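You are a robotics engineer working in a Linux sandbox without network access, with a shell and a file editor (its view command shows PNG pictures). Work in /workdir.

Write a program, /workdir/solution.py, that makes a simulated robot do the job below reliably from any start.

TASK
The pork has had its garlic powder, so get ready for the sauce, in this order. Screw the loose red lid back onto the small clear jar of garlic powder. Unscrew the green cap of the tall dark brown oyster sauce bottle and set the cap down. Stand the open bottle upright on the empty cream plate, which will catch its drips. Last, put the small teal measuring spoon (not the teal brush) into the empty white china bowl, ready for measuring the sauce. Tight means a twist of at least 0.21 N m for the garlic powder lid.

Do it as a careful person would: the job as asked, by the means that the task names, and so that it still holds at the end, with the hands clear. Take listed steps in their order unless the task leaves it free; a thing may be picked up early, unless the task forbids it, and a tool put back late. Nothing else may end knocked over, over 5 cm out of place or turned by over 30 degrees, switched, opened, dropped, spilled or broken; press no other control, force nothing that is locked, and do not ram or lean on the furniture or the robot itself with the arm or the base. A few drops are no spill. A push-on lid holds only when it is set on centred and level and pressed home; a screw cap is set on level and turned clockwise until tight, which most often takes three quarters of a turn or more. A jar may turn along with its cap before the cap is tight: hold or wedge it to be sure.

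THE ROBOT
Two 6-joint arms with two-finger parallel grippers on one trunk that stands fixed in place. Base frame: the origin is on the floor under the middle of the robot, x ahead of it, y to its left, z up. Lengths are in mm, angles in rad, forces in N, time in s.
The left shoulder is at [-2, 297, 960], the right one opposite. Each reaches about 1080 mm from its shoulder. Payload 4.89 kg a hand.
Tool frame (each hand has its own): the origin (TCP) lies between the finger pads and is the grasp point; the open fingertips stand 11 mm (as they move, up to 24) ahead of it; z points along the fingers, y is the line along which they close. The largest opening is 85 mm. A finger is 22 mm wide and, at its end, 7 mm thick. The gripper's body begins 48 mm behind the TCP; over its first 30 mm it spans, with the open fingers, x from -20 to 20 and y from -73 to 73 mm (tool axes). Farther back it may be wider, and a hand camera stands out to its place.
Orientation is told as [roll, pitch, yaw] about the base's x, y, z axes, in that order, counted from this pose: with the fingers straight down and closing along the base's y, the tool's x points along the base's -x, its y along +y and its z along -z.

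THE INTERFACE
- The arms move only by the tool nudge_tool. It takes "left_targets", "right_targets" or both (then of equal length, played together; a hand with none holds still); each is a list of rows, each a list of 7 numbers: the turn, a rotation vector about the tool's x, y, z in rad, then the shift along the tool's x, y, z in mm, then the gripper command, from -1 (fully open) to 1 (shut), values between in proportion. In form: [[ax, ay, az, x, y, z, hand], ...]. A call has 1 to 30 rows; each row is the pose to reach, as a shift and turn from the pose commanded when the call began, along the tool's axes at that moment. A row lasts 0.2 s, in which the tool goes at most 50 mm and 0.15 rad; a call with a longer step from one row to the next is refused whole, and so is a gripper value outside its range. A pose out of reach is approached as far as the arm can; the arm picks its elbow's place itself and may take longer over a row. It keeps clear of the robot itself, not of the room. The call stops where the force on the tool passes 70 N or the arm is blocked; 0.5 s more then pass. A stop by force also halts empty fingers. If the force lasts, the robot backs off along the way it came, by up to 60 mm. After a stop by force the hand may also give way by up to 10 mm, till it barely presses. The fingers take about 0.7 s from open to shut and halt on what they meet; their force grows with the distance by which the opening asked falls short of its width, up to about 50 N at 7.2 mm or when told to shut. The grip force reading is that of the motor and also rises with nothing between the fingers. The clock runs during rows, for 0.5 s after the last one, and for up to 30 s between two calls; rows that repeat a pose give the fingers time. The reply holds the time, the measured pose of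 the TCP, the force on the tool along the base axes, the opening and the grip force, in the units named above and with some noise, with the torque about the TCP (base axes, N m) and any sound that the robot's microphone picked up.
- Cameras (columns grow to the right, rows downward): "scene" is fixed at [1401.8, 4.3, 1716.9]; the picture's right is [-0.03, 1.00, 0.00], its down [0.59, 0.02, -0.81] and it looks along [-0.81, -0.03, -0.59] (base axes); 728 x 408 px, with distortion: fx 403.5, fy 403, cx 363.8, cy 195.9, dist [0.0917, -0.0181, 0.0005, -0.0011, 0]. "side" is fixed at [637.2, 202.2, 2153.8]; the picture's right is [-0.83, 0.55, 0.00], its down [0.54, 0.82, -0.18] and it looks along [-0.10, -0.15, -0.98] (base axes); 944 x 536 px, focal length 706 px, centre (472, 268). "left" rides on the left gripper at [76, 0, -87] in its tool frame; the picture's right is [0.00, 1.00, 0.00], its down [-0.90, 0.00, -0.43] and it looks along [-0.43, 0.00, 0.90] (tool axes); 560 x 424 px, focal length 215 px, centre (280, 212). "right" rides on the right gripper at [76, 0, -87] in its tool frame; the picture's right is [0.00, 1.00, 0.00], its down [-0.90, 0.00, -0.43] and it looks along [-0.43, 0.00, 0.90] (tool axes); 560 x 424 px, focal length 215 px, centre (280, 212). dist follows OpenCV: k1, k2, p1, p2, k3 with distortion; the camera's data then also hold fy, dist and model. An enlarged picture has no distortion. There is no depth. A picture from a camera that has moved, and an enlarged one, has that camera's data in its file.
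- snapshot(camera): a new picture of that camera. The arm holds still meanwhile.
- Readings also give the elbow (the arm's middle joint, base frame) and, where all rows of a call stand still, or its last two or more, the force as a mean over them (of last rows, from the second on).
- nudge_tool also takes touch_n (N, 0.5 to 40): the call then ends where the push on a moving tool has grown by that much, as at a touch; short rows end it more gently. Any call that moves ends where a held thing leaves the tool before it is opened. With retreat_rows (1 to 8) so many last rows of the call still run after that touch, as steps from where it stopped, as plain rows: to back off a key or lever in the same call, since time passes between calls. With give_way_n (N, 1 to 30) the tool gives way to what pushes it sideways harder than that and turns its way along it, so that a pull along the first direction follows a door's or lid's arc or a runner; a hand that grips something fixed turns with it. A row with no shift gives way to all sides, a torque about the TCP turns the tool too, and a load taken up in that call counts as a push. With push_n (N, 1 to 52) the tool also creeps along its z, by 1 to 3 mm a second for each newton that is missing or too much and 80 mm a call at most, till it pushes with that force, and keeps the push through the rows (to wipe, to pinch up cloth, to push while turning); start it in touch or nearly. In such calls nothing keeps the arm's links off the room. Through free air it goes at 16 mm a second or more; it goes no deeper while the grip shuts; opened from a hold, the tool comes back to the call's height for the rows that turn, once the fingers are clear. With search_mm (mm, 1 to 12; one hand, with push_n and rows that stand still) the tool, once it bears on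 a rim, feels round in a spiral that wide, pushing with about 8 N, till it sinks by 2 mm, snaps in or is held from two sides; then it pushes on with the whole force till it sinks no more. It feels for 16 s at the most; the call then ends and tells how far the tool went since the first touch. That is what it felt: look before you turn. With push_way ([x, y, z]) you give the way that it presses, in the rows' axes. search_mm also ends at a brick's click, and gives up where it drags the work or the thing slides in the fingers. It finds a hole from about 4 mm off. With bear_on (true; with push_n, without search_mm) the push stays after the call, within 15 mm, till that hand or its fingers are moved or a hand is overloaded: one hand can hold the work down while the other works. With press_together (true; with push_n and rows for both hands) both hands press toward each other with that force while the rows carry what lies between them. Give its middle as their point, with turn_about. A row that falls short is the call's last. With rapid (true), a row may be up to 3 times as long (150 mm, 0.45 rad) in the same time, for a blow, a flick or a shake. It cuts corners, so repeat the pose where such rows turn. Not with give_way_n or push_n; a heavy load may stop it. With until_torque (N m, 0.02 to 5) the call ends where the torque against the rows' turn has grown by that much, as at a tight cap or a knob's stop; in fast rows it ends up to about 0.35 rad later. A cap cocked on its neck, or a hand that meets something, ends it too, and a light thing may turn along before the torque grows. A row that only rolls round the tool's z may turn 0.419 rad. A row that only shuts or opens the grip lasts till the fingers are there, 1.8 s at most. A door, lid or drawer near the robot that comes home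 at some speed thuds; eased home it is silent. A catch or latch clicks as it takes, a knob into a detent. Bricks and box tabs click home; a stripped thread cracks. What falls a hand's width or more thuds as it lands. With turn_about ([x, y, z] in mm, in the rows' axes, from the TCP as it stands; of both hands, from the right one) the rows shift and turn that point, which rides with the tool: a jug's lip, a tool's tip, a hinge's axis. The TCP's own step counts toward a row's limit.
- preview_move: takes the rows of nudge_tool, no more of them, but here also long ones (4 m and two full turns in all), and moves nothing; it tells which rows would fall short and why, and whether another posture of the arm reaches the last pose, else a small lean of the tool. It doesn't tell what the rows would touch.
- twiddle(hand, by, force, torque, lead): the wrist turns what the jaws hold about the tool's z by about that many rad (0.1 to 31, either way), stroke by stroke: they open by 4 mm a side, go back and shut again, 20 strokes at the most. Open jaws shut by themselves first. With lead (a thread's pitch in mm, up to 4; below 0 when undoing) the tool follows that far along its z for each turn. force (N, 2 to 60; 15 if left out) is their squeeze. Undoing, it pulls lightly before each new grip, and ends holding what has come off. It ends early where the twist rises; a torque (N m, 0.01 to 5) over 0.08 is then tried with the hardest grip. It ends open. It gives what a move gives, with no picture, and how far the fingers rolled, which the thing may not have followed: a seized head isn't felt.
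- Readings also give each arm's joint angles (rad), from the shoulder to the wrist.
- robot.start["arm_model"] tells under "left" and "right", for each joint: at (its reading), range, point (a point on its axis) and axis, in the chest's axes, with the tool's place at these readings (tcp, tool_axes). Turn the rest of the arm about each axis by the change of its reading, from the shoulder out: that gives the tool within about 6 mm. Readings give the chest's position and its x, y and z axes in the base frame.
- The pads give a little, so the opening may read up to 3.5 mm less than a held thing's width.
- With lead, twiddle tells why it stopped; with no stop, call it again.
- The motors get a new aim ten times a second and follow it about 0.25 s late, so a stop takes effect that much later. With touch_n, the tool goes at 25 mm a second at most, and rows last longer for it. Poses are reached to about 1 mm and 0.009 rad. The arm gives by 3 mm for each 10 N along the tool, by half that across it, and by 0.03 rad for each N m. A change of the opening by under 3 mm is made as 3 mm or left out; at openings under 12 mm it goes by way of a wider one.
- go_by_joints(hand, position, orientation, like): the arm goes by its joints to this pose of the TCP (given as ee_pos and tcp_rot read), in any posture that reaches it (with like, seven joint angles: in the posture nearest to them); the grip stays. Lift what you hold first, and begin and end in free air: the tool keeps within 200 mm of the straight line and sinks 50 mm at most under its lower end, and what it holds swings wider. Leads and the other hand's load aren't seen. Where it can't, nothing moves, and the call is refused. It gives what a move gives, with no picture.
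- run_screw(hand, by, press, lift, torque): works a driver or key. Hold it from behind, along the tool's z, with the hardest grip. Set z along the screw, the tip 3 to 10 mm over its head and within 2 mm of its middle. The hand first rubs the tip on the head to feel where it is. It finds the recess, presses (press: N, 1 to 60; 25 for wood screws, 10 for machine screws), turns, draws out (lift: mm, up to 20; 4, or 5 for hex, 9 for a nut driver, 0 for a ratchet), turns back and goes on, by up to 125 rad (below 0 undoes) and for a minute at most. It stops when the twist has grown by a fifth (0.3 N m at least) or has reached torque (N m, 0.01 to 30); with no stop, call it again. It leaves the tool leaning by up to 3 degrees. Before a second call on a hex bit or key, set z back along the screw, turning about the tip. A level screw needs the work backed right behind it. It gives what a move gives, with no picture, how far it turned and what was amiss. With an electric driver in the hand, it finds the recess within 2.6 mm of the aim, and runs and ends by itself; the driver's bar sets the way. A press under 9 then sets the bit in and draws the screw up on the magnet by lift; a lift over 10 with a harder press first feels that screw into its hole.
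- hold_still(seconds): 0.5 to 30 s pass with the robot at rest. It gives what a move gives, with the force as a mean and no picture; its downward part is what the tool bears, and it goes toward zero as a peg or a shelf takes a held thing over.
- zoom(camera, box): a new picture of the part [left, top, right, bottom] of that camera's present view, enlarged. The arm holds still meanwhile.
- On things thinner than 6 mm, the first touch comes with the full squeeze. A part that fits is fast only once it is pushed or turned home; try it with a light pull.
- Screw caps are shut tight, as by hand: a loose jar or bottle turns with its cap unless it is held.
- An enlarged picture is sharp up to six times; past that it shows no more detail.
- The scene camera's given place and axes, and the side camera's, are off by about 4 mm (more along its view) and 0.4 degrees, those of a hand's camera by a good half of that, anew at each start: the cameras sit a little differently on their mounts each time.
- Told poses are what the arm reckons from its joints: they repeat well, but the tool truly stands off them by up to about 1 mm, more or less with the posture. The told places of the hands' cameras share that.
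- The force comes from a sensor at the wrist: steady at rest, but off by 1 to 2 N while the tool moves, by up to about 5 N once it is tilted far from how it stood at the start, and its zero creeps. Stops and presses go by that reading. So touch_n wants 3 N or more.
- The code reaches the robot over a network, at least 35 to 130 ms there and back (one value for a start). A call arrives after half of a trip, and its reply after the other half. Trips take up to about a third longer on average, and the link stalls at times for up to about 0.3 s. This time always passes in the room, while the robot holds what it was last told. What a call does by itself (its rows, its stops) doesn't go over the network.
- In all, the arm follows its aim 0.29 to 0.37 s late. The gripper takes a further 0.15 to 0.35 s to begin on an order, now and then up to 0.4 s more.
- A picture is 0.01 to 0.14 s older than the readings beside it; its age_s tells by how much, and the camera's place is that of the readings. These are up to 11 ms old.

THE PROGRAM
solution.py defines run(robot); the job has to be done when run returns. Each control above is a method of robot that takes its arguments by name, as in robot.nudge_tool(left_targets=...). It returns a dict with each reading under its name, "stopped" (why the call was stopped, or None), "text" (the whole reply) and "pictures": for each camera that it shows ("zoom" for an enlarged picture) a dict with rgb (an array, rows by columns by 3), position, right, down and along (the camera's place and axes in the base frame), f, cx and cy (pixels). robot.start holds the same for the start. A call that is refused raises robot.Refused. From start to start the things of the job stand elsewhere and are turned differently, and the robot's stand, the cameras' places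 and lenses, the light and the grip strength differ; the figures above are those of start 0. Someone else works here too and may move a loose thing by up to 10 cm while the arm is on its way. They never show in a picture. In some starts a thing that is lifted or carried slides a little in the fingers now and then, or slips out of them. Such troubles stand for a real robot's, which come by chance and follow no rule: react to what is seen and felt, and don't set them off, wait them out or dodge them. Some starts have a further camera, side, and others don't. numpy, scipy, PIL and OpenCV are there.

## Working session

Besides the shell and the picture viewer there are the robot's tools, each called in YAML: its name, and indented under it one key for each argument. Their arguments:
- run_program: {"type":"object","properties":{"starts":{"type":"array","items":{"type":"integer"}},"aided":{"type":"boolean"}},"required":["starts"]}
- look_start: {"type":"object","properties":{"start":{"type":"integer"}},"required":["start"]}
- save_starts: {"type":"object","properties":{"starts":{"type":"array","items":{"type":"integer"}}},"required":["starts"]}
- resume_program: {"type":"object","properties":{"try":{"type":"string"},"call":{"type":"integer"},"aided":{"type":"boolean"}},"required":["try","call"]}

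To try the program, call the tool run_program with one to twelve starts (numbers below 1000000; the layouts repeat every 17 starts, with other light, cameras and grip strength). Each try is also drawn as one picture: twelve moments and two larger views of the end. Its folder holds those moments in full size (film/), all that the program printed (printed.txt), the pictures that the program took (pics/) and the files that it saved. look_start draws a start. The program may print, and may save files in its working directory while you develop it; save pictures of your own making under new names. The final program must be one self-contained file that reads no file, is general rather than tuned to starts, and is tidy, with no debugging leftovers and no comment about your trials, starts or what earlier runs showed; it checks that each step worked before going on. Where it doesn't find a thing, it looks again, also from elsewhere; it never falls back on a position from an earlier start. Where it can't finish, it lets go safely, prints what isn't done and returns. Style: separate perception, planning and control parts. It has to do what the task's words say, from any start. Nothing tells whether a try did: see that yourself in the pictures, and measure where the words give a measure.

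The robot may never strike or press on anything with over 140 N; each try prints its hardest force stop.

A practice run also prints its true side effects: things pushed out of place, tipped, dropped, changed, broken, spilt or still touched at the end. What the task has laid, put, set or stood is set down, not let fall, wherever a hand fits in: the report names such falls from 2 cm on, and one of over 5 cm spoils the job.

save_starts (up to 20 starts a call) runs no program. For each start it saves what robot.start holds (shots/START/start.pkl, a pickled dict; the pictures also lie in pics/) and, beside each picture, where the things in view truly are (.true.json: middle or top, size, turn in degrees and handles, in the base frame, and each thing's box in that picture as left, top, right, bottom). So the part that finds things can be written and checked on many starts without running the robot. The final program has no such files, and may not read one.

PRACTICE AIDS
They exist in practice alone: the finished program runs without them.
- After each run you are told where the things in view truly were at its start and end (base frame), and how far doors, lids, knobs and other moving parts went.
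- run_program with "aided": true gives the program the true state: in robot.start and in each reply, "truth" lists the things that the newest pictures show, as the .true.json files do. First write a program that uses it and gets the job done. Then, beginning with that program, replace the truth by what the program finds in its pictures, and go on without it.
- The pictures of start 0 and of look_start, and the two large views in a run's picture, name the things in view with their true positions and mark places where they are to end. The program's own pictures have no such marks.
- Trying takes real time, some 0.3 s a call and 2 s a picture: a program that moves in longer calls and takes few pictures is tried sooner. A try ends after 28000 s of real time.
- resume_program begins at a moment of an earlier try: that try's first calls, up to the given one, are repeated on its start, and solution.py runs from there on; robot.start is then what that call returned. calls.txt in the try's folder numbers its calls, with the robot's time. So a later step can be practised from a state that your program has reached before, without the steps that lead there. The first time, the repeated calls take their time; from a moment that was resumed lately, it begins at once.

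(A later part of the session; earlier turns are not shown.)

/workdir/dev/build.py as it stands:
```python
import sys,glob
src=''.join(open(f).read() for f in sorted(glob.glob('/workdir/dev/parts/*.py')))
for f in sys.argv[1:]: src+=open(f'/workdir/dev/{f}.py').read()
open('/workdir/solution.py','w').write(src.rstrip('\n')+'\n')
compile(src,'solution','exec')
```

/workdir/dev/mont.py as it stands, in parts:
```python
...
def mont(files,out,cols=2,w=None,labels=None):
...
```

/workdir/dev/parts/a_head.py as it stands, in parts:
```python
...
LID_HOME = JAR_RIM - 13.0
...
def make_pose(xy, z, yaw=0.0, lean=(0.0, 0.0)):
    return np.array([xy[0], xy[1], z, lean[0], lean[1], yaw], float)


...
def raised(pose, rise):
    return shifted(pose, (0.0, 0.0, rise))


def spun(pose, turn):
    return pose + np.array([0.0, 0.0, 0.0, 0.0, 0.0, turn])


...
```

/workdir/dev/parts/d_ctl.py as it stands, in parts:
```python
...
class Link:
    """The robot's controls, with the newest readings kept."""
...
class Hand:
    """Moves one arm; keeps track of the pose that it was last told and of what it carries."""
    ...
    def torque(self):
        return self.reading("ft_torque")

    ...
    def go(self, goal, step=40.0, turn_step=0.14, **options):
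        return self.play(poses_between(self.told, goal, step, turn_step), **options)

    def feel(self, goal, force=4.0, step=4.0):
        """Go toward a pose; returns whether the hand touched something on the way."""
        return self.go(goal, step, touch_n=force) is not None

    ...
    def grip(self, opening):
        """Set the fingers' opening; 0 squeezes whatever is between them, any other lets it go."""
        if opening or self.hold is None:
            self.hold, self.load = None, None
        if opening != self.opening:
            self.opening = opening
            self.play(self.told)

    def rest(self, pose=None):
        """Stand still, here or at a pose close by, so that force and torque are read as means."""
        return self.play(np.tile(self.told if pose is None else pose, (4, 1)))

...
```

```bash
cd /workdir; cat runs/037_start3*/printed.txt | head; sed -n 28,62p runs/037_start314/calls.txt | cut -c1-220; ls runs/037_start314 runs/037_start314/film; cat dev/x_tight2.py; cat dev/mont.py
```

```text
28 45.2 s zoom
29 46.4 s nudge_tool
30 48.0 s nudge_tool
31 49.8 s nudge_tool
32 51.0 s nudge_tool
33 52.1 s nudge_tool
34 53.9 s nudge_tool
35 57.8 s nudge_tool
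36 60.0 s nudge_tool
37 61.2 s nudge_tool
38 67.2 s nudge_tool
39 68.3 s nudge_tool
40 69.6 s nudge_tool
41 74.0 s nudge_tool
42 76.2 s nudge_tool
43 77.4 s nudge_tool
44 82.2 s nudge_tool
45 83.2 s nudge_tool
46 84.7 s nudge_tool
47 85.7 s nudge_tool
48 87.9 s nudge_tool
49 89.5 s nudge_tool
50 91.0 s nudge_tool
51 95.4 s nudge_tool
52 96.5 s nudge_tool
53 98.2 s nudge_tool
54 99.6 s nudge_tool
55 100.5 s nudge_tool
56 100.6 s zoom
57 101.8 s nudge_tool
58 101.9 s snapshot
59 102.0 s snapshot
60 102.1 s snapshot
61 105.9 s nudge_tool
62 105.9 s zoom
runs/037_start314:
calls.txt
film
film.png
pics
printed.txt
solution.py

runs/037_start314/film:
00_0s.png
01_23s.png
02_38s.png
03_58s.png
04_82s.png
05_101s.png
06_125s.png
07_150s.png
08_171s.png
09_191s.png
10_215s.png
11_244s.png


def run(robot):
    link=Link(robot); h=Hand(link,'right',None); T={}
    def truth():
        for c in ('right','scene'):
            for x in robot.snapshot(camera=c).get('truth') or []: T[x['name']]=x
    def show(tag):
        for x in link.readings.get('truth') or []: T[x['name']]=x
        a,b=T['garlic powder lid']['yaw'],T['garlic powder jar']['yaw']
        T.setdefault('r0',a-b); print(tag,f'{a-b-T["r0"]:.0f}:{h.torque[2]-idle:.2f}',end=' | ')
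    truth(); lid=np.array(T['garlic powder lid']['centre'])
    h.grip(77); h.go(make_pose(lid,1200,0.0)); h.go(make_pose(lid,1075,0.0))
    h.feel(make_pose(lid,LID_HOME+20,0.0),5.0); h.grip(0); h.rest(); idle=h.torque[2]; truth(); show('gripped')
    q=raised(h.told,-21); h.go(q,5.); show('press')
    for i in range(1,9): h.go(spun(q,0.03*i)); show('ccw')
    for i in range(12,33,4): h.go(spun(q,0.03*i),turn_step=0.03); show('ccw')
    for i in range(28,11,-4): h.go(spun(q,0.03*i),turn_step=0.03); show('cw')
    for i in range(10,-17,-2): h.go(spun(q,0.03*i),turn_step=0.03); show('cw')
    h.go(make_pose(lid,LID_HOME+19,h.told[5]),5.); h.grip(77); h.go(raised(h.told,80))
import sys,cv2,numpy as np
def mont(files,out,cols=2,w=None,labels=None):
    ims=[cv2.imread(f) if isinstance(f,str) else f for f in files]
    if w: ims=[cv2.resize(i,(w,int(i.shape[0]*w/i.shape[1])),interpolation=cv2.INTER_AREA if w<i.shape[1] else cv2.INTER_CUBIC) for i in ims]
    H=max(i.shape[0] for i in ims);W=max(i.shape[1] for i in ims)
    rows=(len(ims)+cols-1)//cols
    M=np.zeros((rows*H,cols*W,3),np.uint8)
    for k,i in enumerate(ims):
        r,c=divmod(k,cols);M[r*H:r*H+i.shape[0],c*W:c*W+i.shape[1]]=i
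        if labels: cv2.putText(M,str(labels[k]),(c*W+4,r*H+18),0,0.6,(0,255,255),2)
    cv2.imwrite(out,M)
if __name__=='__main__':
    mont(sys.argv[4:],sys.argv[1],int(sys.argv[2]),int(sys.argv[3]) or None,labels=[f.split('/')[-1][:-4] for f in sys.argv[4:]])
```

```bash
cd /workdir; cat > dev/x_tight3.py <<'E'


def run(robot):
    link=Link(robot); h=Hand(link,'right',None); T={}
    def truth():
        for c in ('right','scene'):
            for x in robot.snapshot(camera=c).get('truth') or []: T[x['name']]=x
    def show():
        for x in link.readings.get('truth') or []: T[x['name']]=x
        a,b=T['garlic powder lid']['yaw'],T['garlic powder jar']['yaw']
        T.setdefault('r0',a-b); print(f'{a-b-T["r0"]:.0f}deg:{h.torque[2]-idle:.2f}Nm',end=' | ')
    truth(); lid=np.array(T['garlic powder lid']['centre'])
    h.grip(77); h.go(make_pose(lid,1200,0.0)); h.go(make_pose(lid,1075,0.0))
    h.feel(make_pose(lid,LID_HOME+20,0.0),5.0); h.grip(0); h.rest(); idle=h.torque[2]; truth(); show()
    q=raised(h.told,-21); h.go(q,5.); show()
    for i in range(1,9): h.go(spun(q,-0.015*i)); truth(); show()
    h.go(make_pose(lid,LID_HOME+19,h.told[5]),5.); h.grip(77); h.go(raised(h.told,80))
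E
python3 dev/build.py x_tight3; tail -1 runs/037_start314/calls.txt runs/037_start313/calls.txt runs/037_start319/calls.txt 2>/dev/null || for s in 314 313 319; do tail -n1 runs/037_start$s/calls.txt; done
python3 - <<'E'
import sys,glob; sys.path.insert(0,'dev')
from mont import mont
import cv2
F=[sorted(glob.glob(d+'/film/*.png'))[-1] for d in sorted(glob.glob('runs/037_*'))]
ims=[cv2.imread(f) for f in F]; print(ims[0].shape)
h,w=ims[0].shape[:2]
mont([i[int(.12*h):int(.92*h),int(.3*w):int(.85*w)] for i in ims],'view/ends.png',4,400,labels=[f.split('/')[1][4:] for f in F])
E
```

```text
137 244.2 s nudge_tool
143 238.8 s nudge_tool
136 245.1 s nudge_tool
(400, 640, 3)
```

View /workdir/view/ends.png

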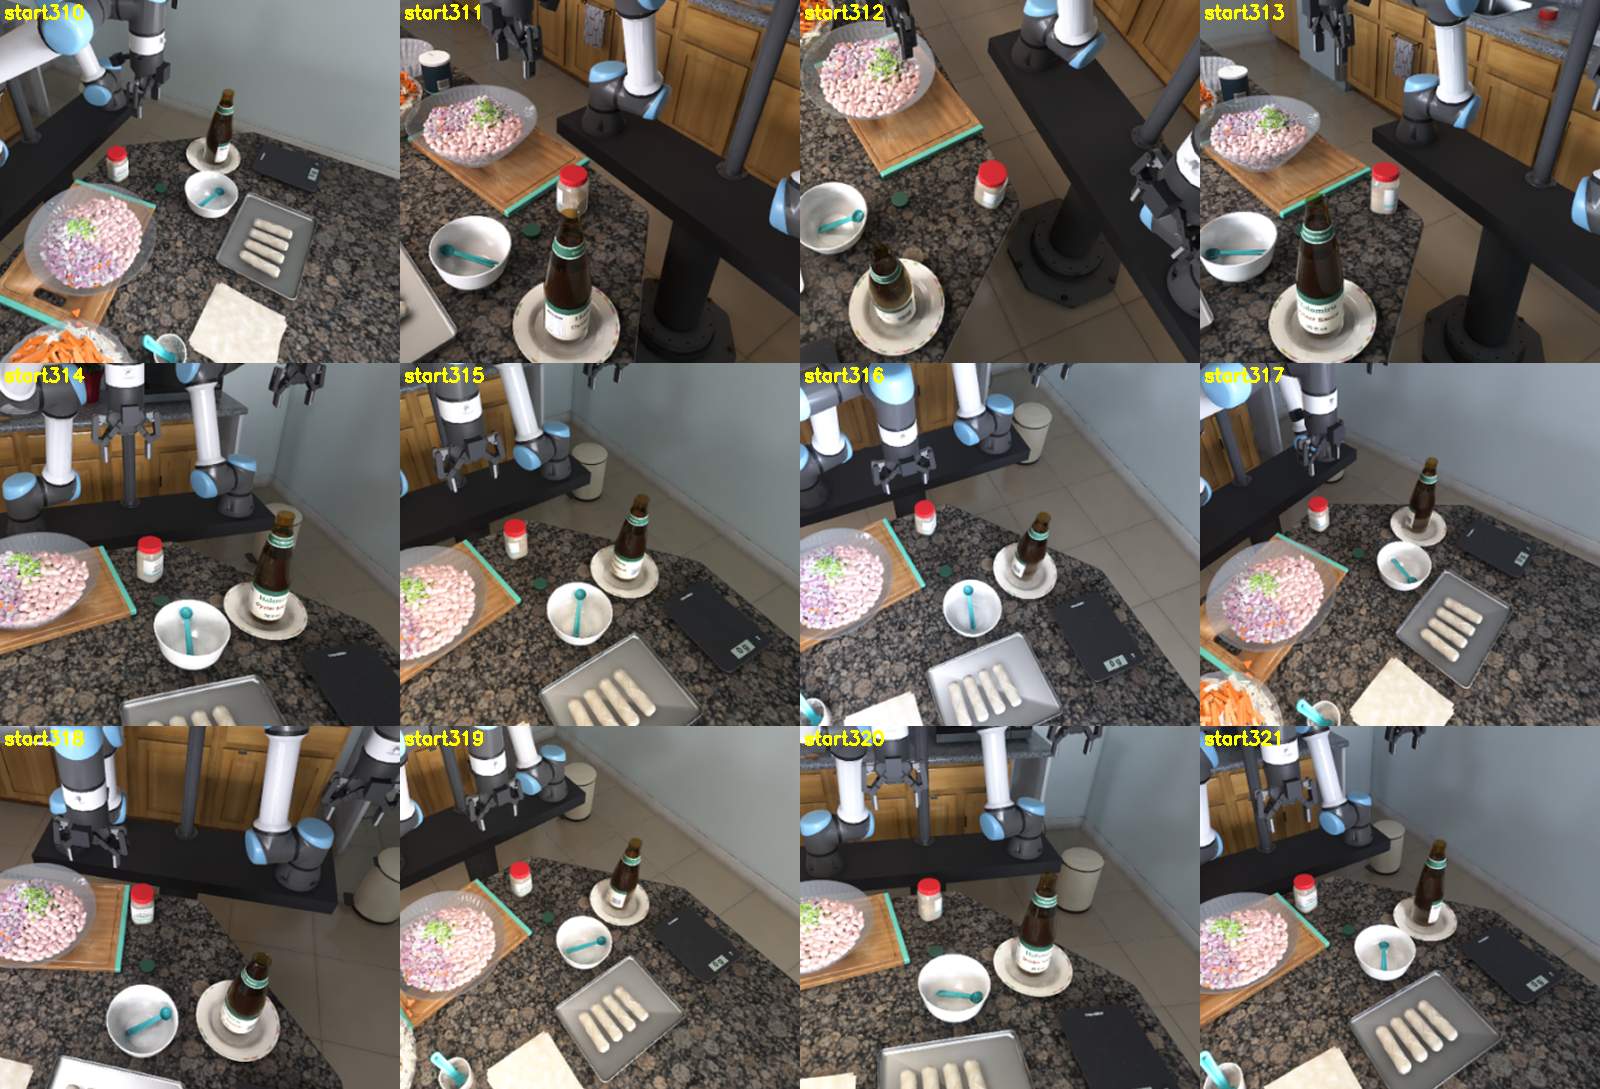

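resume_program:
  try: "037_start314"
  call: 137
  aided: true

```text
start 314: the program ran to its end; ended at 271 s after 38 calls; force stops 0; side effects: none; picture: runs/038_start314/film.png
truly, at the start (base frame, mm): garlic powder jar middle [540.0, -65.0, 970.0], turned 131.0 degrees; oyster sauce bottle middle [496.0, 53.0, 1061.0], turned 82.0 degrees; flowered plate middle [750.0, 180.0, 926.0], turned 90.0 degrees; teal measuring spoon middle [809.0, -388.0, 917.0], turned -105.0 degrees; white bowl middle [825.0, -40.0, 957.0], turned 90.0 degrees; oyster sauce cap middle [496.0, 53.0, 1204.0], turned 82.0 degrees
truly, at the end (base frame, mm): garlic powder jar middle [540.0, -64.0, 970.0], turned 124.0 degrees; oyster sauce bottle middle [758.0, 178.0, 1066.0], turned 82.0 degrees; flowered plate middle [750.0, 180.0, 926.0], turned 90.0 degrees; teal measuring spoon middle [808.0, -40.0, 952.0], turned -10.0 degrees; white bowl middle [825.0, -40.0, 957.0], turned 90.0 degrees; garlic powder lid middle [540.0, -64.0, 1021.0], turned 101.0 degrees; oyster sauce cap middle [659.0, -62.0, 921.0], turned -13.0 degrees; frosted glass bowl middle [624.0, -380.0, 992.0], turned 90.0 degrees; cutting board middle [566.0, -372.0, 922.0], turned 99.0 degrees
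truly, parts that move: kitchen scale tare button slides from 0 (shut) to 2 (open) mm: -0 at the start, -0 to -0 on the way, -0 at the end
0deg:0.00Nm | 0deg:-0.01Nm | 1deg:0.39Nm | 0deg:0.41Nm | 1deg:0.46Nm | 1deg:0.46Nm | 1deg:0.48Nm | 0deg:0.44Nm | 0deg:0.51Nm | 0deg:0.46Nm |
```

resume_program:
  try: "037_start313"
  call: 143
  aided: true

```text
start 313: the program ran to its end; ended at 264 s after 38 calls; force stops 0; side effects: none; picture: runs/039_start313/film.png
truly, at the start (base frame, mm): garlic powder jar middle [494.0, -41.0, 970.0], turned -134.0 degrees; oyster sauce bottle middle [618.0, 68.0, 1061.0], turned 139.0 degrees; flowered plate middle [800.0, 180.0, 926.0], turned 90.0 degrees; teal measuring spoon middle [925.0, -284.0, 917.0], turned 96.0 degrees; white bowl middle [875.0, -40.0, 957.0], turned 90.0 degrees; oyster sauce cap middle [618.0, 68.0, 1204.0], turned 139.0 degrees
truly, at the end (base frame, mm): garlic powder jar middle [494.0, -40.0, 970.0], turned -140.0 degrees; oyster sauce bottle middle [803.0, 180.0, 1066.0], turned 139.0 degrees; flowered plate middle [800.0, 180.0, 926.0], turned 90.0 degrees; teal measuring spoon middle [878.0, -42.0, 951.0], turned 156.0 degrees; white bowl middle [875.0, -40.0, 957.0], turned 90.0 degrees; garlic powder lid middle [494.0, -40.0, 1021.0], turned -98.0 degrees; oyster sauce cap middle [715.0, -58.0, 921.0], turned 27.0 degrees; cutting board middle [616.0, -372.0, 922.0], turned 99.0 degrees; frosted glass bowl middle [674.0, -380.0, 992.0], turned 90.0 degrees
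truly, parts that move: kitchen scale tare button slides from 0 (shut) to 2 (open) mm: -0 at the start, -0 to -0 on the way, -0 at the end
0deg:0.00Nm | 0deg:0.00Nm | 1deg:0.36Nm | 0deg:0.50Nm | 0deg:0.50Nm | 0deg:0.49Nm | 1deg:0.46Nm | 0deg:0.59Nm | 0deg:0.56Nm | 0deg:0.56Nm |
```

resume_program:
  try: "037_start319"
  call: 136
  aided: true

```text
start 319: the program ran to its end; ended at 274 s after 38 calls; force stops 0; side effects: none; picture: runs/040_start319/film.png
truly, at the start (base frame, mm): garlic powder jar middle [557.0, -65.0, 970.0], turned 96.0 degrees; oyster sauce bottle middle [585.0, 51.0, 1061.0], turned -73.0 degrees; flowered plate middle [800.0, 180.0, 926.0], turned 90.0 degrees; teal measuring spoon middle [964.0, -324.0, 917.0], turned -97.0 degrees; white bowl middle [875.0, -40.0, 957.0], turned 90.0 degrees; oyster sauce cap middle [585.0, 51.0, 1204.0], turned -73.0 degrees
truly, at the end (base frame, mm): garlic powder jar middle [558.0, -64.0, 970.0], turned 89.0 degrees; oyster sauce bottle middle [795.0, 182.0, 1066.0], turned -74.0 degrees; flowered plate middle [800.0, 180.0, 926.0], turned 90.0 degrees; teal measuring spoon middle [880.0, -29.0, 952.0], turned -116.0 degrees; white bowl middle [875.0, -40.0, 957.0], turned 90.0 degrees; garlic powder lid middle [558.0, -64.0, 1021.0], turned -68.0 degrees; oyster sauce cap middle [714.0, -58.0, 921.0], turned 172.0 degrees; frosted glass bowl middle [674.0, -380.0, 992.0], turned 90.0 degrees; cutting board middle [616.0, -372.0, 922.0], turned 99.0 degrees
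truly, parts that move: kitchen scale tare button slides from 0 (shut) to 2 (open) mm: -0 at the start, -0 to -0 on the way, -0 at the end
0deg:0.00Nm | 0deg:-0.01Nm | 0deg:0.33Nm | 0deg:0.43Nm | 0deg:0.45Nm | 0deg:0.46Nm | 0deg:0.41Nm | 0deg:0.42Nm | 0deg:0.44Nm | 0deg:0.52Nm |
```

```bash
cd /workdir; python3 dev/build.py; cmp solution.py dev/sol_037.py && cmp solution.py runs/037_start314/solution.py && echo same; python3 -c "print([(n,n%17) for n in (322,323,324,325,326,4711,52018,123456,250003,600017,777777,999983)])"
```

```text
same
[(322, 16), (323, 0), (324, 1), (325, 2), (326, 3), (4711, 2), (52018, 15), (123456, 2), (250003, 1), (600017, 2), (777777, 10), (999983, 9)]
```

run_program:
  starts: [322,323,324,325,326,4711,52018,123456,250003,600017,777777,999983]

```text
start 322: the program ran to its end; ended at 242 s after 143 calls; force stops 0; side effects: none; picture: runs/041_start322/film.png
truly, at the start (base frame, mm): garlic powder jar middle [445.0, 9.0, 970.0], turned 136.0 degrees; oyster sauce bottle middle [570.0, 90.0, 1061.0], turned 90.0 degrees; flowered plate middle [750.0, 230.0, 926.0], turned 90.0 degrees; teal measuring spoon middle [805.0, -301.0, 917.0], turned 82.0 degrees; white bowl middle [825.0, 10.0, 957.0], turned 90.0 degrees; oyster sauce cap middle [570.0, 90.0, 1204.0], turned 90.0 degrees
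truly, at the end (base frame, mm): garlic powder jar middle [446.0, 9.0, 970.0], turned 132.0 degrees; oyster sauce bottle middle [752.0, 228.0, 1066.0], turned 91.0 degrees; flowered plate middle [750.0, 230.0, 926.0], turned 90.0 degrees; teal measuring spoon middle [813.0, 7.0, 953.0], turned 177.0 degrees; white bowl middle [825.0, 10.0, 957.0], turned 90.0 degrees; garlic powder lid middle [446.0, 9.0, 1021.0], turned -92.0 degrees; frosted glass bowl middle [624.0, -330.0, 992.0], turned 90.0 degrees; oyster sauce cap middle [663.0, -11.0, 921.0], turned -23.0 degrees; cutting board middle [566.0, -322.0, 922.0], turned 98.0 degrees

start 323: the program ran to its end; ended at 276 s after 165 calls; force stops 0; side effects: none; picture: runs/041_start323/film.png
truly, at the start (base frame, mm): garlic powder jar middle [485.0, -65.0, 970.0], turned 105.0 degrees; oyster sauce bottle middle [469.0, 41.0, 1061.0], turned -1.0 degrees; flowered plate middle [750.0, 230.0, 926.0], turned 90.0 degrees; teal measuring spoon middle [854.0, -283.0, 917.0], turned 1.0 degrees; white bowl middle [825.0, 10.0, 957.0], turned 90.0 degrees; oyster sauce cap middle [469.0, 41.0, 1204.0], turned -1.0 degrees
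truly, at the end (base frame, mm): garlic powder jar middle [486.0, -66.0, 970.0], turned 105.0 degrees; oyster sauce bottle middle [746.0, 234.0, 1066.0], turned -2.0 degrees; flowered plate middle [750.0, 230.0, 926.0], turned 90.0 degrees; teal measuring spoon middle [831.0, 10.0, 951.0], turned 39.0 degrees; white bowl middle [825.0, 10.0, 957.0], turned 90.0 degrees; garlic powder lid middle [486.0, -66.0, 1021.0], turned -34.0 degrees; frosted glass bowl middle [624.0, -330.0, 992.0], turned 90.0 degrees; oyster sauce cap middle [664.0, -9.0, 921.0], turned -115.0 degrees; cutting board middle [566.0, -322.0, 922.0], turned 98.0 degrees
truly, parts that move: kitchen scale tare button slides from 0 (shut) to 2 (open) mm: -0 at the start, -0 to -0 on the way, -0 at the end

start 324: the program ran to its end; ended at 249 s after 157 calls; force stops 0; side effects: none; picture: runs/041_start324/film.png
truly, at the start (base frame, mm): garlic powder jar middle [435.0, -115.0, 970.0], turned 105.0 degrees; oyster sauce bottle middle [432.0, 15.0, 1061.0], turned 94.0 degrees; flowered plate middle [700.0, 180.0, 926.0], turned 90.0 degrees; teal measuring spoon middle [788.0, -177.0, 917.0], turned 3.0 degrees; white bowl middle [775.0, -40.0, 957.0], turned 90.0 degrees; oyster sauce cap middle [432.0, 15.0, 1204.0], turned 94.0 degrees
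truly, at the end (base frame, mm): garlic powder jar middle [433.0, -113.0, 970.0], turned 105.0 degrees; oyster sauce bottle middle [702.0, 185.0, 1066.0], turned 98.0 degrees; flowered plate middle [700.0, 180.0, 926.0], turned 90.0 degrees; teal measuring spoon middle [778.0, -39.0, 950.0], turned -4.0 degrees; white bowl middle [777.0, -40.0, 957.0], turned 90.0 degrees; garlic powder lid middle [433.0, -113.0, 1021.0], turned -59.0 degrees; oyster sauce cap middle [611.0, -59.0, 921.0], turned -24.0 degrees; frosted glass bowl middle [574.0, -380.0, 992.0], turned 90.0 degrees
truly, parts that move: kitchen scale tare button slides from 0 (shut) to 2 (open) mm: -0 at the start, -0 to -0 on the way, -0 at the end

start 325: the program ran to its end; ended at 248 s after 143 calls; force stops 0; side effects: none; picture: runs/041_start325/film.png
truly, at the start (base frame, mm): garlic powder jar middle [517.0, -116.0, 970.0], turned -84.0 degrees; oyster sauce bottle middle [544.0, -17.0, 1061.0], turned 101.0 degrees; flowered plate middle [750.0, 130.0, 926.0], turned 90.0 degrees; teal measuring spoon middle [857.0, -357.0, 917.0], turned -96.0 degrees; white bowl middle [825.0, -90.0, 957.0], turned 90.0 degrees; oyster sauce cap middle [544.0, -17.0, 1204.0], turned 101.0 degrees
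truly, at the end (base frame, mm): garlic powder jar middle [519.0, -116.0, 970.0], turned -86.0 degrees; oyster sauce bottle middle [757.0, 126.0, 1066.0], turned 100.0 degrees; flowered plate middle [750.0, 130.0, 926.0], turned 90.0 degrees; teal measuring spoon middle [830.0, -80.0, 953.0], turned -120.0 degrees; white bowl middle [825.0, -89.0, 957.0], turned 89.0 degrees; garlic powder lid middle [519.0, -116.0, 1021.0], turned -177.0 degrees; oyster sauce cap middle [662.0, -106.0, 921.0], turned 10.0 degrees; frosted glass bowl middle [624.0, -430.0, 992.0], turned 90.0 degrees
truly, parts that move: kitchen scale tare button slides from 0 (shut) to 2 (open) mm: -0 at the start, -0 to -0 on the way, -0 at the end

start 326: the program ran to its end; ended at 245 s after 137 calls; force stops 0; side effects: none; picture: runs/041_start326/film.png
truly, at the start (base frame, mm): garlic powder jar middle [496.0, -72.0, 970.0], turned -167.0 degrees; oyster sauce bottle middle [541.0, 46.0, 1061.0], turned 25.0 degrees; flowered plate middle [750.0, 180.0, 926.0], turned 90.0 degrees; teal measuring spoon middle [875.0, -309.0, 917.0], turned -115.0 degrees; white bowl middle [825.0, -40.0, 957.0], turned 90.0 degrees; oyster sauce cap middle [541.0, 46.0, 1204.0], turned 25.0 degrees
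truly, at the end (base frame, mm): garlic powder jar middle [497.0, -71.0, 970.0], turned -167.0 degrees; oyster sauce bottle middle [744.0, 184.0, 1066.0], turned 26.0 degrees; flowered plate middle [750.0, 180.0, 926.0], turned 90.0 degrees; teal measuring spoon middle [826.0, -37.0, 947.0], turned -116.0 degrees; white bowl middle [825.0, -40.0, 957.0], turned 90.0 degrees; garlic powder lid middle [497.0, -71.0, 1021.0], turned -56.0 degrees; oyster sauce cap middle [659.0, -57.0, 921.0], turned -90.0 degrees; frosted glass bowl middle [624.0, -380.0, 992.0], turned 90.0 degrees
truly, parts that move: kitchen scale tare button slides from 0 (shut) to 2 (open) mm: -0 at the start, -0 to -0 on the way, -0 at the end

start 4711: the program ran to its end; ended at 257 s after 145 calls; force stops 0; side effects: none; picture: runs/041_start4711/film.png
truly, at the start (base frame, mm): garlic powder jar middle [517.0, -116.0, 970.0], turned -85.0 degrees; oyster sauce bottle middle [544.0, -17.0, 1061.0], turned 101.0 degrees; flowered plate middle [750.0, 130.0, 926.0], turned 90.0 degrees; teal measuring spoon middle [856.0, -357.0, 917.0], turned -96.0 degrees; white bowl middle [825.0, -90.0, 957.0], turned 90.0 degrees; oyster sauce cap middle [544.0, -17.0, 1204.0], turned 101.0 degrees
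truly, at the end (base frame, mm): garlic powder jar middle [518.0, -116.0, 970.0], turned -85.0 degrees; oyster sauce bottle middle [749.0, 129.0, 1066.0], turned 101.0 degrees; flowered plate middle [750.0, 130.0, 926.0], turned 90.0 degrees; teal measuring spoon middle [826.0, -88.0, 950.0], turned -102.0 degrees; white bowl middle [825.0, -90.0, 957.0], turned 90.0 degrees; garlic powder lid middle [518.0, -116.0, 1021.0], turned -85.0 degrees; oyster sauce cap middle [658.0, -107.0, 921.0], turned 10.0 degrees; frosted glass bowl middle [624.0, -430.0, 992.0], turned 90.0 degrees
truly, parts that move: kitchen scale tare button slides from 0 (shut) to 2 (open) mm: -0 at the start, -0 to -0 on the way, -0 at the end

start 52018: the program ran to its end; ended at 243 s after 139 calls; force stops 0; side effects: none; picture: runs/041_start52018/film.png
truly, at the start (base frame, mm): garlic powder jar middle [485.0, -65.0, 970.0], turned 105.0 degrees; oyster sauce bottle middle [539.0, 67.0, 1061.0], turned -163.0 degrees; flowered plate middle [750.0, 230.0, 926.0], turned 90.0 degrees; teal measuring spoon middle [858.0, -246.0, 917.0], turned -38.0 degrees; white bowl middle [825.0, 10.0, 957.0], turned 90.0 degrees; oyster sauce cap middle [539.0, 67.0, 1204.0], turned -163.0 degrees
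truly, at the end (base frame, mm): garlic powder jar middle [486.0, -65.0, 970.0], turned 105.0 degrees; oyster sauce bottle middle [744.0, 233.0, 1066.0], turned -164.0 degrees; flowered plate middle [750.0, 230.0, 926.0], turned 90.0 degrees; teal measuring spoon middle [828.0, 16.0, 952.0], turned -122.0 degrees; white bowl middle [825.0, 10.0, 957.0], turned 90.0 degrees; garlic powder lid middle [486.0, -65.0, 1021.0], turned -72.0 degrees; frosted glass bowl middle [624.0, -330.0, 992.0], turned 90.0 degrees; oyster sauce cap middle [659.0, -7.0, 921.0], turned 84.0 degrees; cutting board middle [566.0, -322.0, 922.0], turned 99.0 degrees

start 123456: the program ran to its end; ended at 258 s after 146 calls; force stops 0; side effects: none; picture: runs/041_start123456/film.png
truly, at the start (base frame, mm): garlic powder jar middle [517.0, -116.0, 970.0], turned -84.0 degrees; oyster sauce bottle middle [544.0, -17.0, 1061.0], turned 101.0 degrees; flowered plate middle [750.0, 130.0, 926.0], turned 90.0 degrees; teal measuring spoon middle [857.0, -357.0, 917.0], turned -96.0 degrees; white bowl middle [825.0, -90.0, 957.0], turned 90.0 degrees; oyster sauce cap middle [544.0, -17.0, 1204.0], turned 101.0 degrees
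truly, at the end (base frame, mm): garlic powder jar middle [518.0, -114.0, 970.0], turned -85.0 degrees; oyster sauce bottle middle [757.0, 129.0, 1066.0], turned 101.0 degrees; flowered plate middle [750.0, 130.0, 926.0], turned 90.0 degrees; teal measuring spoon middle [827.0, -86.0, 951.0], turned -102.0 degrees; white bowl middle [825.0, -90.0, 957.0], turned 90.0 degrees; garlic powder lid middle [518.0, -114.0, 1021.0], turned -85.0 degrees; oyster sauce cap middle [663.0, -109.0, 921.0], turned 10.0 degrees; frosted glass bowl middle [624.0, -430.0, 992.0], turned 90.0 degrees
truly, parts that move: kitchen scale tare button slides from 0 (shut) to 2 (open) mm: -0 at the start, -0 to -0 on the way, -0 at the end

start 250003: the program ran to its end; ended at 241 s after 139 calls; force stops 0; side effects: none; picture: runs/041_start250003/film.png
truly, at the start (base frame, mm): garlic powder jar middle [435.0, -115.0, 970.0], turned 105.0 degrees; oyster sauce bottle middle [432.0, 15.0, 1061.0], turned 94.0 degrees; flowered plate middle [700.0, 180.0, 926.0], turned 90.0 degrees; teal measuring spoon middle [788.0, -177.0, 917.0], turned 3.0 degrees; white bowl middle [775.0, -40.0, 957.0], turned 90.0 degrees; oyster sauce cap middle [432.0, 15.0, 1204.0], turned 94.0 degrees
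truly, at the end (base frame, mm): garlic powder jar middle [436.0, -114.0, 970.0], turned 107.0 degrees; oyster sauce bottle middle [696.0, 185.0, 1066.0], turned 95.0 degrees; flowered plate middle [700.0, 180.0, 926.0], turned 90.0 degrees; teal measuring spoon middle [775.0, -41.0, 950.0], turned -5.0 degrees; white bowl middle [775.0, -40.0, 957.0], turned 90.0 degrees; garlic powder lid middle [436.0, -114.0, 1021.0], turned -62.0 degrees; oyster sauce cap middle [614.0, -57.0, 921.0], turned -23.0 degrees; frosted glass bowl middle [574.0, -380.0, 992.0], turned 90.0 degrees
truly, parts that move: kitchen scale tare button slides from 0 (shut) to 2 (open) mm: -0 at the start, -0 to -0 on the way, -0 at the end

start 600017: the program ran to its end; ended at 300 s after 174 calls; force stops 0; side effects: none; picture: runs/041_start600017/film.png
truly, at the start (base frame, mm): garlic powder jar middle [517.0, -116.0, 970.0], turned -84.0 degrees; oyster sauce bottle middle [544.0, -17.0, 1061.0], turned 101.0 degrees; flowered plate middle [750.0, 130.0, 926.0], turned 90.0 degrees; teal measuring spoon middle [857.0, -357.0, 917.0], turned -96.0 degrees; white bowl middle [825.0, -90.0, 957.0], turned 90.0 degrees; oyster sauce cap middle [544.0, -17.0, 1204.0], turned 101.0 degrees
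truly, at the end (base frame, mm): garlic powder jar middle [517.0, -115.0, 970.0], turned -86.0 degrees; oyster sauce bottle middle [753.0, 131.0, 1066.0], turned 99.0 degrees; flowered plate middle [750.0, 130.0, 926.0], turned 90.0 degrees; teal measuring spoon middle [825.0, -89.0, 949.0], turned -102.0 degrees; white bowl middle [825.0, -90.0, 957.0], turned 90.0 degrees; garlic powder lid middle [517.0, -115.0, 1021.0], turned -109.0 degrees; oyster sauce cap middle [663.0, -111.0, 921.0], turned 12.0 degrees; frosted glass bowl middle [624.0, -430.0, 992.0], turned 90.0 degrees
truly, parts that move: kitchen scale tare button slides from 0 (shut) to 2 (open) mm: -0 at the start, -0 to -0 on the way, -0 at the end

start 777777: the program ran to its end; ended at 240 s after 139 calls; force stops 0; side effects: none; picture: runs/041_start777777/film.png
truly, at the start (base frame, mm): garlic powder jar middle [468.0, -55.0, 970.0], turned 140.0 degrees; oyster sauce bottle middle [571.0, 51.0, 1061.0], turned -90.0 degrees; flowered plate middle [750.0, 180.0, 926.0], turned 90.0 degrees; teal measuring spoon middle [837.0, -384.0, 917.0], turned -115.0 degrees; white bowl middle [825.0, -40.0, 957.0], turned 90.0 degrees; oyster sauce cap middle [571.0, 51.0, 1204.0], turned -90.0 degrees
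truly, at the end (base frame, mm): garlic powder jar middle [468.0, -55.0, 970.0], turned 141.0 degrees; oyster sauce bottle middle [744.0, 182.0, 1066.0], turned -90.0 degrees; flowered plate middle [750.0, 180.0, 926.0], turned 90.0 degrees; teal measuring spoon middle [809.0, -35.0, 951.0], turned -14.0 degrees; white bowl middle [825.0, -40.0, 957.0], turned 90.0 degrees; garlic powder lid middle [468.0, -55.0, 1021.0], turned -85.0 degrees; oyster sauce cap middle [660.0, -60.0, 921.0], turned 155.0 degrees; frosted glass bowl middle [624.0, -380.0, 992.0], turned 90.0 degrees
truly, parts that move: kitchen scale tare button slides from 0 (shut) to 2 (open) mm: -0 at the start, -0 to -0 on the way, -0 at the end

start 999983: the program ran to its end; ended at 242 s after 146 calls; force stops 0; side effects: none; picture: runs/041_start999983/film.png
truly, at the start (base frame, mm): garlic powder jar middle [505.0, -6.0, 970.0], turned -9.0 degrees; oyster sauce bottle middle [545.0, 97.0, 1061.0], turned -12.0 degrees; flowered plate middle [750.0, 230.0, 926.0], turned 90.0 degrees; teal measuring spoon middle [813.0, -224.0, 917.0], turned -84.0 degrees; white bowl middle [825.0, 10.0, 957.0], turned 90.0 degrees; oyster sauce cap middle [545.0, 97.0, 1204.0], turned -12.0 degrees
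truly, at the end (base frame, mm): garlic powder jar middle [507.0, -5.0, 970.0], turned -7.0 degrees; oyster sauce bottle middle [757.0, 228.0, 1066.0], turned -8.0 degrees; flowered plate middle [750.0, 230.0, 926.0], turned 90.0 degrees; teal measuring spoon middle [812.0, 13.0, 953.0], turned -12.0 degrees; white bowl middle [825.0, 10.0, 957.0], turned 90.0 degrees; garlic powder lid middle [507.0, -5.0, 1021.0], turned -63.0 degrees; frosted glass bowl middle [624.0, -330.0, 992.0], turned 90.0 degrees; oyster sauce cap middle [662.0, -7.0, 921.0], turned -126.0 degrees; cutting board middle [566.0, -322.0, 922.0], turned 98.0 degrees
truly, parts that move: kitchen scale tare button slides from 0 (shut) to 2 (open) mm: -0 at the start, -0 to -0 on the way, -0 at the end
```

```bash
cd /workdir; cat runs/041_*/printed.txt | head -5; for s in 323 324 600017 999983 325 250003; do echo "== $s"; python3 - <<E
L=[l.split() for l in open('runs/041_start$s/calls.txt') if l[0].isdigit()]
out=[];k=0
for n,t,_,c in L:
    if c=='nudge_tool': k+=1
    else:
        if k: out.append(f'{k}m'); k=0
        out.append(('z' if c=='zoom' else 's')+(n if c=='zoom' or out[-1:]==[] or not out[-1].startswith('s') else ''))
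print(' '.join(out),f'{k}m')
E
done; ls runs/041_start323/pics | head -50 | tr '\n' ' '
```

```text
== 323
s1 2m s4 s s 1m z8 2m z11 2m z14 s15 s s 1m z19 1m z21 5m z27 z28 1m z30 33m z64 1m s66 s s 1m z70 2m z73 3m z77 14m s92 5m z98 1m z100 5m s106 s s 4m z113 11m z125 4m s130 s s 4m s137 s s z140 4m z145 7m z153 8m z162 s163 2m
== 324
s1 2m s4 s s 2m z9 1m z11 2m z14 s15 s s 1m z19 1m z21 4m z26 z27 1m z29 5m z35 5m z41 29m z71 1m s73 s s 1m z77 1m z79 3m z83 14m s98 6m z105 2m z108 12m z121 4m s126 s s 4m s133 s s z136 2m z139 6m z146 7m z154 s155 2m
== 600017
s1 2m s4 s s 1m z8 2m z11 2m z14 s15 s s 1m z19 1m z21 4m z26 z27 1m z29 5m z35 57m z93 1m s95 s s 1m z99 1m z101 3m z105 14m s120 5m z126 2m z129 9m z139 4m s144 s s 3m s150 s s z153 2m z156 6m z163 7m z171 s172 2m
== 999983
s1 2m s4 s s 1m z8 3m z12 2m z15 s16 s s 1m z20 1m z22 4m z27 z28 1m z30 33m z64 1m s66 s s 1m z70 2m z73 3m z77 15m s93 5m z99 1m z101 8m z110 4m s115 s s 4m s122 s s z125 2m z128 6m z135 7m z143 s144 2m
== 325
s1 2m s4 s s 1m z8 2m z11 2m z14 s15 s s 1m z19 1m z21 4m z26 z27 1m z29 34m z64 1m s66 s s 1m z70 1m z72 3m z76 14m s91 5m z97 1m z99 8m z108 4m s113 s s 4m s120 s s z123 2m z126 7m z134 6m z141 s142 1m
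== 250003
s1 2m s4 s s 1m z8 1m z10 2m z13 s14 s s 1m z18 1m z20 4m z25 z26 1m z28 28m z57 1m s59 s s 1m z63 1m z65 3m z69 14m s84 6m z91 2m z94 10m z105 4m s110 s s 3m s116 s s z119 2m z122 6m z129 7m z137 s138 1m
000_left.json 000_left.png 000_right.json 000_right.png 000_scene.json 000_scene.png 000_side.json 000_side.png 001_right.json 001_right.png 004_right.json 004_right.png 005_scene.json 005_scene.png 006_side.json 006_side.png 009_zoom.json 009_zoom.png 013_zoom.json 013_zoom.png 017_zoom.json 017_zoom.png 018_right.json 018_right.png 019_scene.json 019_scene.png 020_side.json 020_side.png 022_zoom.json 022_zoom.png 024_zoom.json 024_zoom.png 032_zoom.json 032_zoom.png 033_zoom.json 033_zoom.png 035_zoom.json 035_zoom.png 079_zoom.json 079_zoom.png 082_right.json 082_right.png 083_scene.json 083_scene.png 084_side.json 084_side.png 086_zoom.json 086_zoom.png 090_zoom.json 090_zoom.png 
```

```bash
cd /workdir; python3 dev/build.py x_tight3; sed -n 36,93p runs/041_start600017/calls.txt | awk '{printf "%s:%s ", $1, $2}'; echo; sed -n 100,106p runs/041_start323/calls.txt
```

```text
36:56.7 37:58.2 38:60.2 39:61.4 40:62.5 41:64.3 42:65.7 43:67.9 44:69.0 45:71.4 46:72.5 47:74.3 48:76.2 49:78.5 50:79.7 51:82.0 52:83.2 53:85.0 54:86.9 55:89.1 56:90.3 57:92.7 58:93.8 59:95.6 60:97.5 61:99.7 62:100.9 63:103.3 64:104.4 65:106.4 66:108.4 67:110.3 68:111.5 69:113.9 70:115.0 71:116.8 72:118.8 73:121.0 74:122.2 75:124.5 76:125.7 77:127.5 78:129.4 79:131.6 80:132.8 81:134.3 82:135.2 83:137.2 84:138.1 85:140.3 86:141.9 87:143.5 88:148.7 89:149.7 90:151.4 91:152.8 92:153.9 93:154.1 
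100 174.4 s zoom
101 175.9 s nudge_tool
102 177.3 s nudge_tool
103 178.8 s nudge_tool
104 180.7 s nudge_tool
105 182.2 s nudge_tool
106 182.3 s snapshot
```

resume_program:
  try: "041_start600017"
  call: 174
  aided: true

```text
start 600017: the program ran to its end; ended at 328 s after 38 calls; force stops 0; side effects: none; picture: runs/042_start600017/film.png
truly, at the start (base frame, mm): garlic powder jar middle [517.0, -116.0, 970.0], turned -84.0 degrees; oyster sauce bottle middle [544.0, -17.0, 1061.0], turned 101.0 degrees; flowered plate middle [750.0, 130.0, 926.0], turned 90.0 degrees; teal measuring spoon middle [857.0, -357.0, 917.0], turned -96.0 degrees; white bowl middle [825.0, -90.0, 957.0], turned 90.0 degrees; oyster sauce cap middle [544.0, -17.0, 1204.0], turned 101.0 degrees
truly, at the end (base frame, mm): garlic powder jar middle [518.0, -116.0, 970.0], turned -92.0 degrees; oyster sauce bottle middle [753.0, 131.0, 1066.0], turned 99.0 degrees; flowered plate middle [750.0, 130.0, 926.0], turned 90.0 degrees; teal measuring spoon middle [825.0, -89.0, 949.0], turned -102.0 degrees; white bowl middle [825.0, -90.0, 957.0], turned 90.0 degrees; garlic powder lid middle [518.0, -116.0, 1021.0], turned -116.0 degrees; oyster sauce cap middle [663.0, -111.0, 921.0], turned 12.0 degrees; frosted glass bowl middle [624.0, -430.0, 992.0], turned 90.0 degrees; cutting board middle [566.0, -422.0, 922.0], turned 99.0 degrees
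truly, parts that move: kitchen scale tare button slides from 0 (shut) to 2 (open) mm: -0 at the start, -0 to -0 on the way, -0 at the end
0deg:0.00Nm | 0deg:-0.01Nm | 0deg:0.18Nm | -1deg:0.38Nm | 0deg:0.46Nm | 0deg:0.45Nm | 0deg:0.45Nm | 0deg:0.46Nm | -1deg:0.54Nm | -1deg:0.54Nm |
```

resume_program:
  try: "041_start325"
  call: 143
  aided: true

```text
start 325: the program ran to its end; ended at 273 s after 38 calls; force stops 0; side effects: none; picture: runs/043_start325/film.png
truly, at the start (base frame, mm): garlic powder jar middle [517.0, -116.0, 970.0], turned -84.0 degrees; oyster sauce bottle middle [544.0, -17.0, 1061.0], turned 101.0 degrees; flowered plate middle [750.0, 130.0, 926.0], turned 90.0 degrees; teal measuring spoon middle [857.0, -357.0, 917.0], turned -96.0 degrees; white bowl middle [825.0, -90.0, 957.0], turned 90.0 degrees; oyster sauce cap middle [544.0, -17.0, 1204.0], turned 101.0 degrees
truly, at the end (base frame, mm): garlic powder jar middle [519.0, -117.0, 970.0], turned -92.0 degrees; oyster sauce bottle middle [757.0, 126.0, 1066.0], turned 100.0 degrees; flowered plate middle [750.0, 130.0, 926.0], turned 90.0 degrees; teal measuring spoon middle [830.0, -80.0, 953.0], turned -120.0 degrees; white bowl middle [825.0, -89.0, 957.0], turned 89.0 degrees; garlic powder lid middle [519.0, -117.0, 1021.0], turned 176.0 degrees; oyster sauce cap middle [662.0, -106.0, 921.0], turned 10.0 degrees; frosted glass bowl middle [624.0, -430.0, 992.0], turned 90.0 degrees; cutting board middle [566.0, -422.0, 922.0], turned 99.0 degrees
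truly, parts that move: kitchen scale tare button slides from 0 (shut) to 2 (open) mm: -0 at the start, -0 to -0 on the way, -0 at the end
0deg:0.00Nm | 0deg:-0.01Nm | 0deg:0.19Nm | 0deg:0.40Nm | 0deg:0.37Nm | 0deg:0.41Nm | 360deg:0.36Nm | 360deg:0.39Nm | 360deg:0.46Nm | 360deg:0.41Nm |
```

```bash
cd /workdir; cat > solution.py <<'E'
def run(robot):
    s = robot.start
    print(s["stopped"], s["left_ee_pos"], s["left_finger_gap"], s["left_grip_force"])
E
```

```text
(no output)
```

resume_program:
  try: "041_start323"
  call: 101
  aided: true

```text
start 323: the program ran to its end; ended at 176 s after 0 calls; force stops 0; side effects: oyster sauce is still touched; picture: runs/044_start323/film.png
truly, at the start (base frame, mm): garlic powder jar middle [485.0, -65.0, 970.0], turned 105.0 degrees; oyster sauce bottle middle [469.0, 41.0, 1061.0], turned -1.0 degrees; flowered plate middle [750.0, 230.0, 926.0], turned 90.0 degrees; teal measuring spoon middle [854.0, -283.0, 917.0], turned 1.0 degrees; white bowl middle [825.0, 10.0, 957.0], turned 90.0 degrees; oyster sauce cap middle [469.0, 41.0, 1204.0], turned -1.0 degrees
truly, at the end (base frame, mm): garlic powder jar middle [486.0, -66.0, 970.0], turned 105.0 degrees; oyster sauce bottle middle [472.0, 40.0, 1061.0], turned -1.0 degrees; flowered plate middle [750.0, 230.0, 926.0], turned 90.0 degrees; teal measuring spoon middle [854.0, -283.0, 917.0], turned 1.0 degrees; white bowl middle [825.0, 10.0, 957.0], turned 90.0 degrees; garlic powder lid middle [486.0, -66.0, 1021.0], turned -34.0 degrees; oyster sauce cap middle [664.0, -9.0, 921.0], turned -115.0 degrees; frosted glass bowl middle [624.0, -330.0, 992.0], turned 90.0 degrees; cutting board middle [566.0, -322.0, 922.0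], turned 98.0 degrees
stopped in row 4 (left hand): the held thing left the tool; the commanded pose is now the measured one [470.6, 39.2, 1139.8] 54.8 9.5
```

```bash
cd /workdir; python3 dev/build.py; cmp solution.py runs/041_start323/solution.py && cmp solution.py runs/037_start314/solution.py && echo "clean build restored"; tail -22 solution.py; python3 - <<'E'
import sys,glob; sys.path.insert(0,'dev')
from mont import mont
import cv2
F=[sorted(glob.glob(d+'/film/*.png'))[-1] for d in sorted(glob.glob('runs/041_*'))]
ims=[cv2.imread(f) for f in F]; h,w=ims[0].shape[:2]
mont([i[int(.12*h):int(.95*h),int(.25*w):int(.85*w)] for i in ims],'view/ends.png',4,400,labels=[f.split('/')[1][4:] for f in F])
for d in sorted(glob.glob('runs/037_*')+glob.glob('runs/041_*')):
    L=[l.split() for l in open(d+'/calls.txt') if l[0].isdigit()]
    k=''.join('m' if l[3]=='nudge_tool' else l[3][0] for l in L)
    import re
    print(d[9:],len(L),'zooms',k.count('z'),'picture rounds',len(re.findall('s+',k)))
E
```

```text
clean build restored
        except Setback as setback:
            trouble = setback
    return trouble


def run(robot):
    bench = Bench(robot)
    bottle = BottleWork(bench)
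    steps = [("finding the things", bench.survey),
             ("screwing the lid onto the garlic powder jar", JarClosing(bench)),
             ("unscrewing the oyster sauce cap", bottle.unscrew),
             ("setting the cap down", bottle.set_cap_down),
             ("standing the bottle on the plate", bottle.stand_on_plate),
             ("putting the spoon into the bowl", SpoonPlacing(bench))]
    for index, (_, step) in enumerate(steps):
        trouble = attempt(bench, step)
        if trouble is not None:
            print(f"Not done: {'; '.join(name for name, _ in steps[index:])} ({trouble}).")
            attempt(bench, bench.empty_hand, 2)
            attempt(bench, bottle.let_go, 2)
            break
    attempt(bench, bench.stand_clear, 2)
start310 138 zooms 19 picture rounds 8
start311 136 zooms 19 picture rounds 8
start312 146 zooms 19 picture rounds 8
start313 143 zooms 19 picture rounds 8
start314 137 zooms 19 picture rounds 8
start315 142 zooms 19 picture rounds 8
start316 139 zooms 19 picture rounds 8
start317 144 zooms 19 picture rounds 9
start318 142 zooms 19 picture rounds 8
start319 136 zooms 19 picture rounds 8
start320 145 zooms 19 picture rounds 8
start321 140 zooms 19 picture rounds 8
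start123456 146 zooms 19 picture rounds 8
start250003 139 zooms 19 picture rounds 8
start322 143 zooms 19 picture rounds 8
start323 165 zooms 20 picture rounds 9
start324 157 zooms 21 picture rounds 8
start325 143 zooms 19 picture rounds 8
start326 137 zooms 19 picture rounds 8
start4711 145 zooms 19 picture rounds 8
start52018 139 zooms 19 picture rounds 8
start600017 174 zooms 20 picture rounds 8
start777777 139 zooms 19 picture rounds 8
start999983 146 zooms 19 picture rounds 8
```

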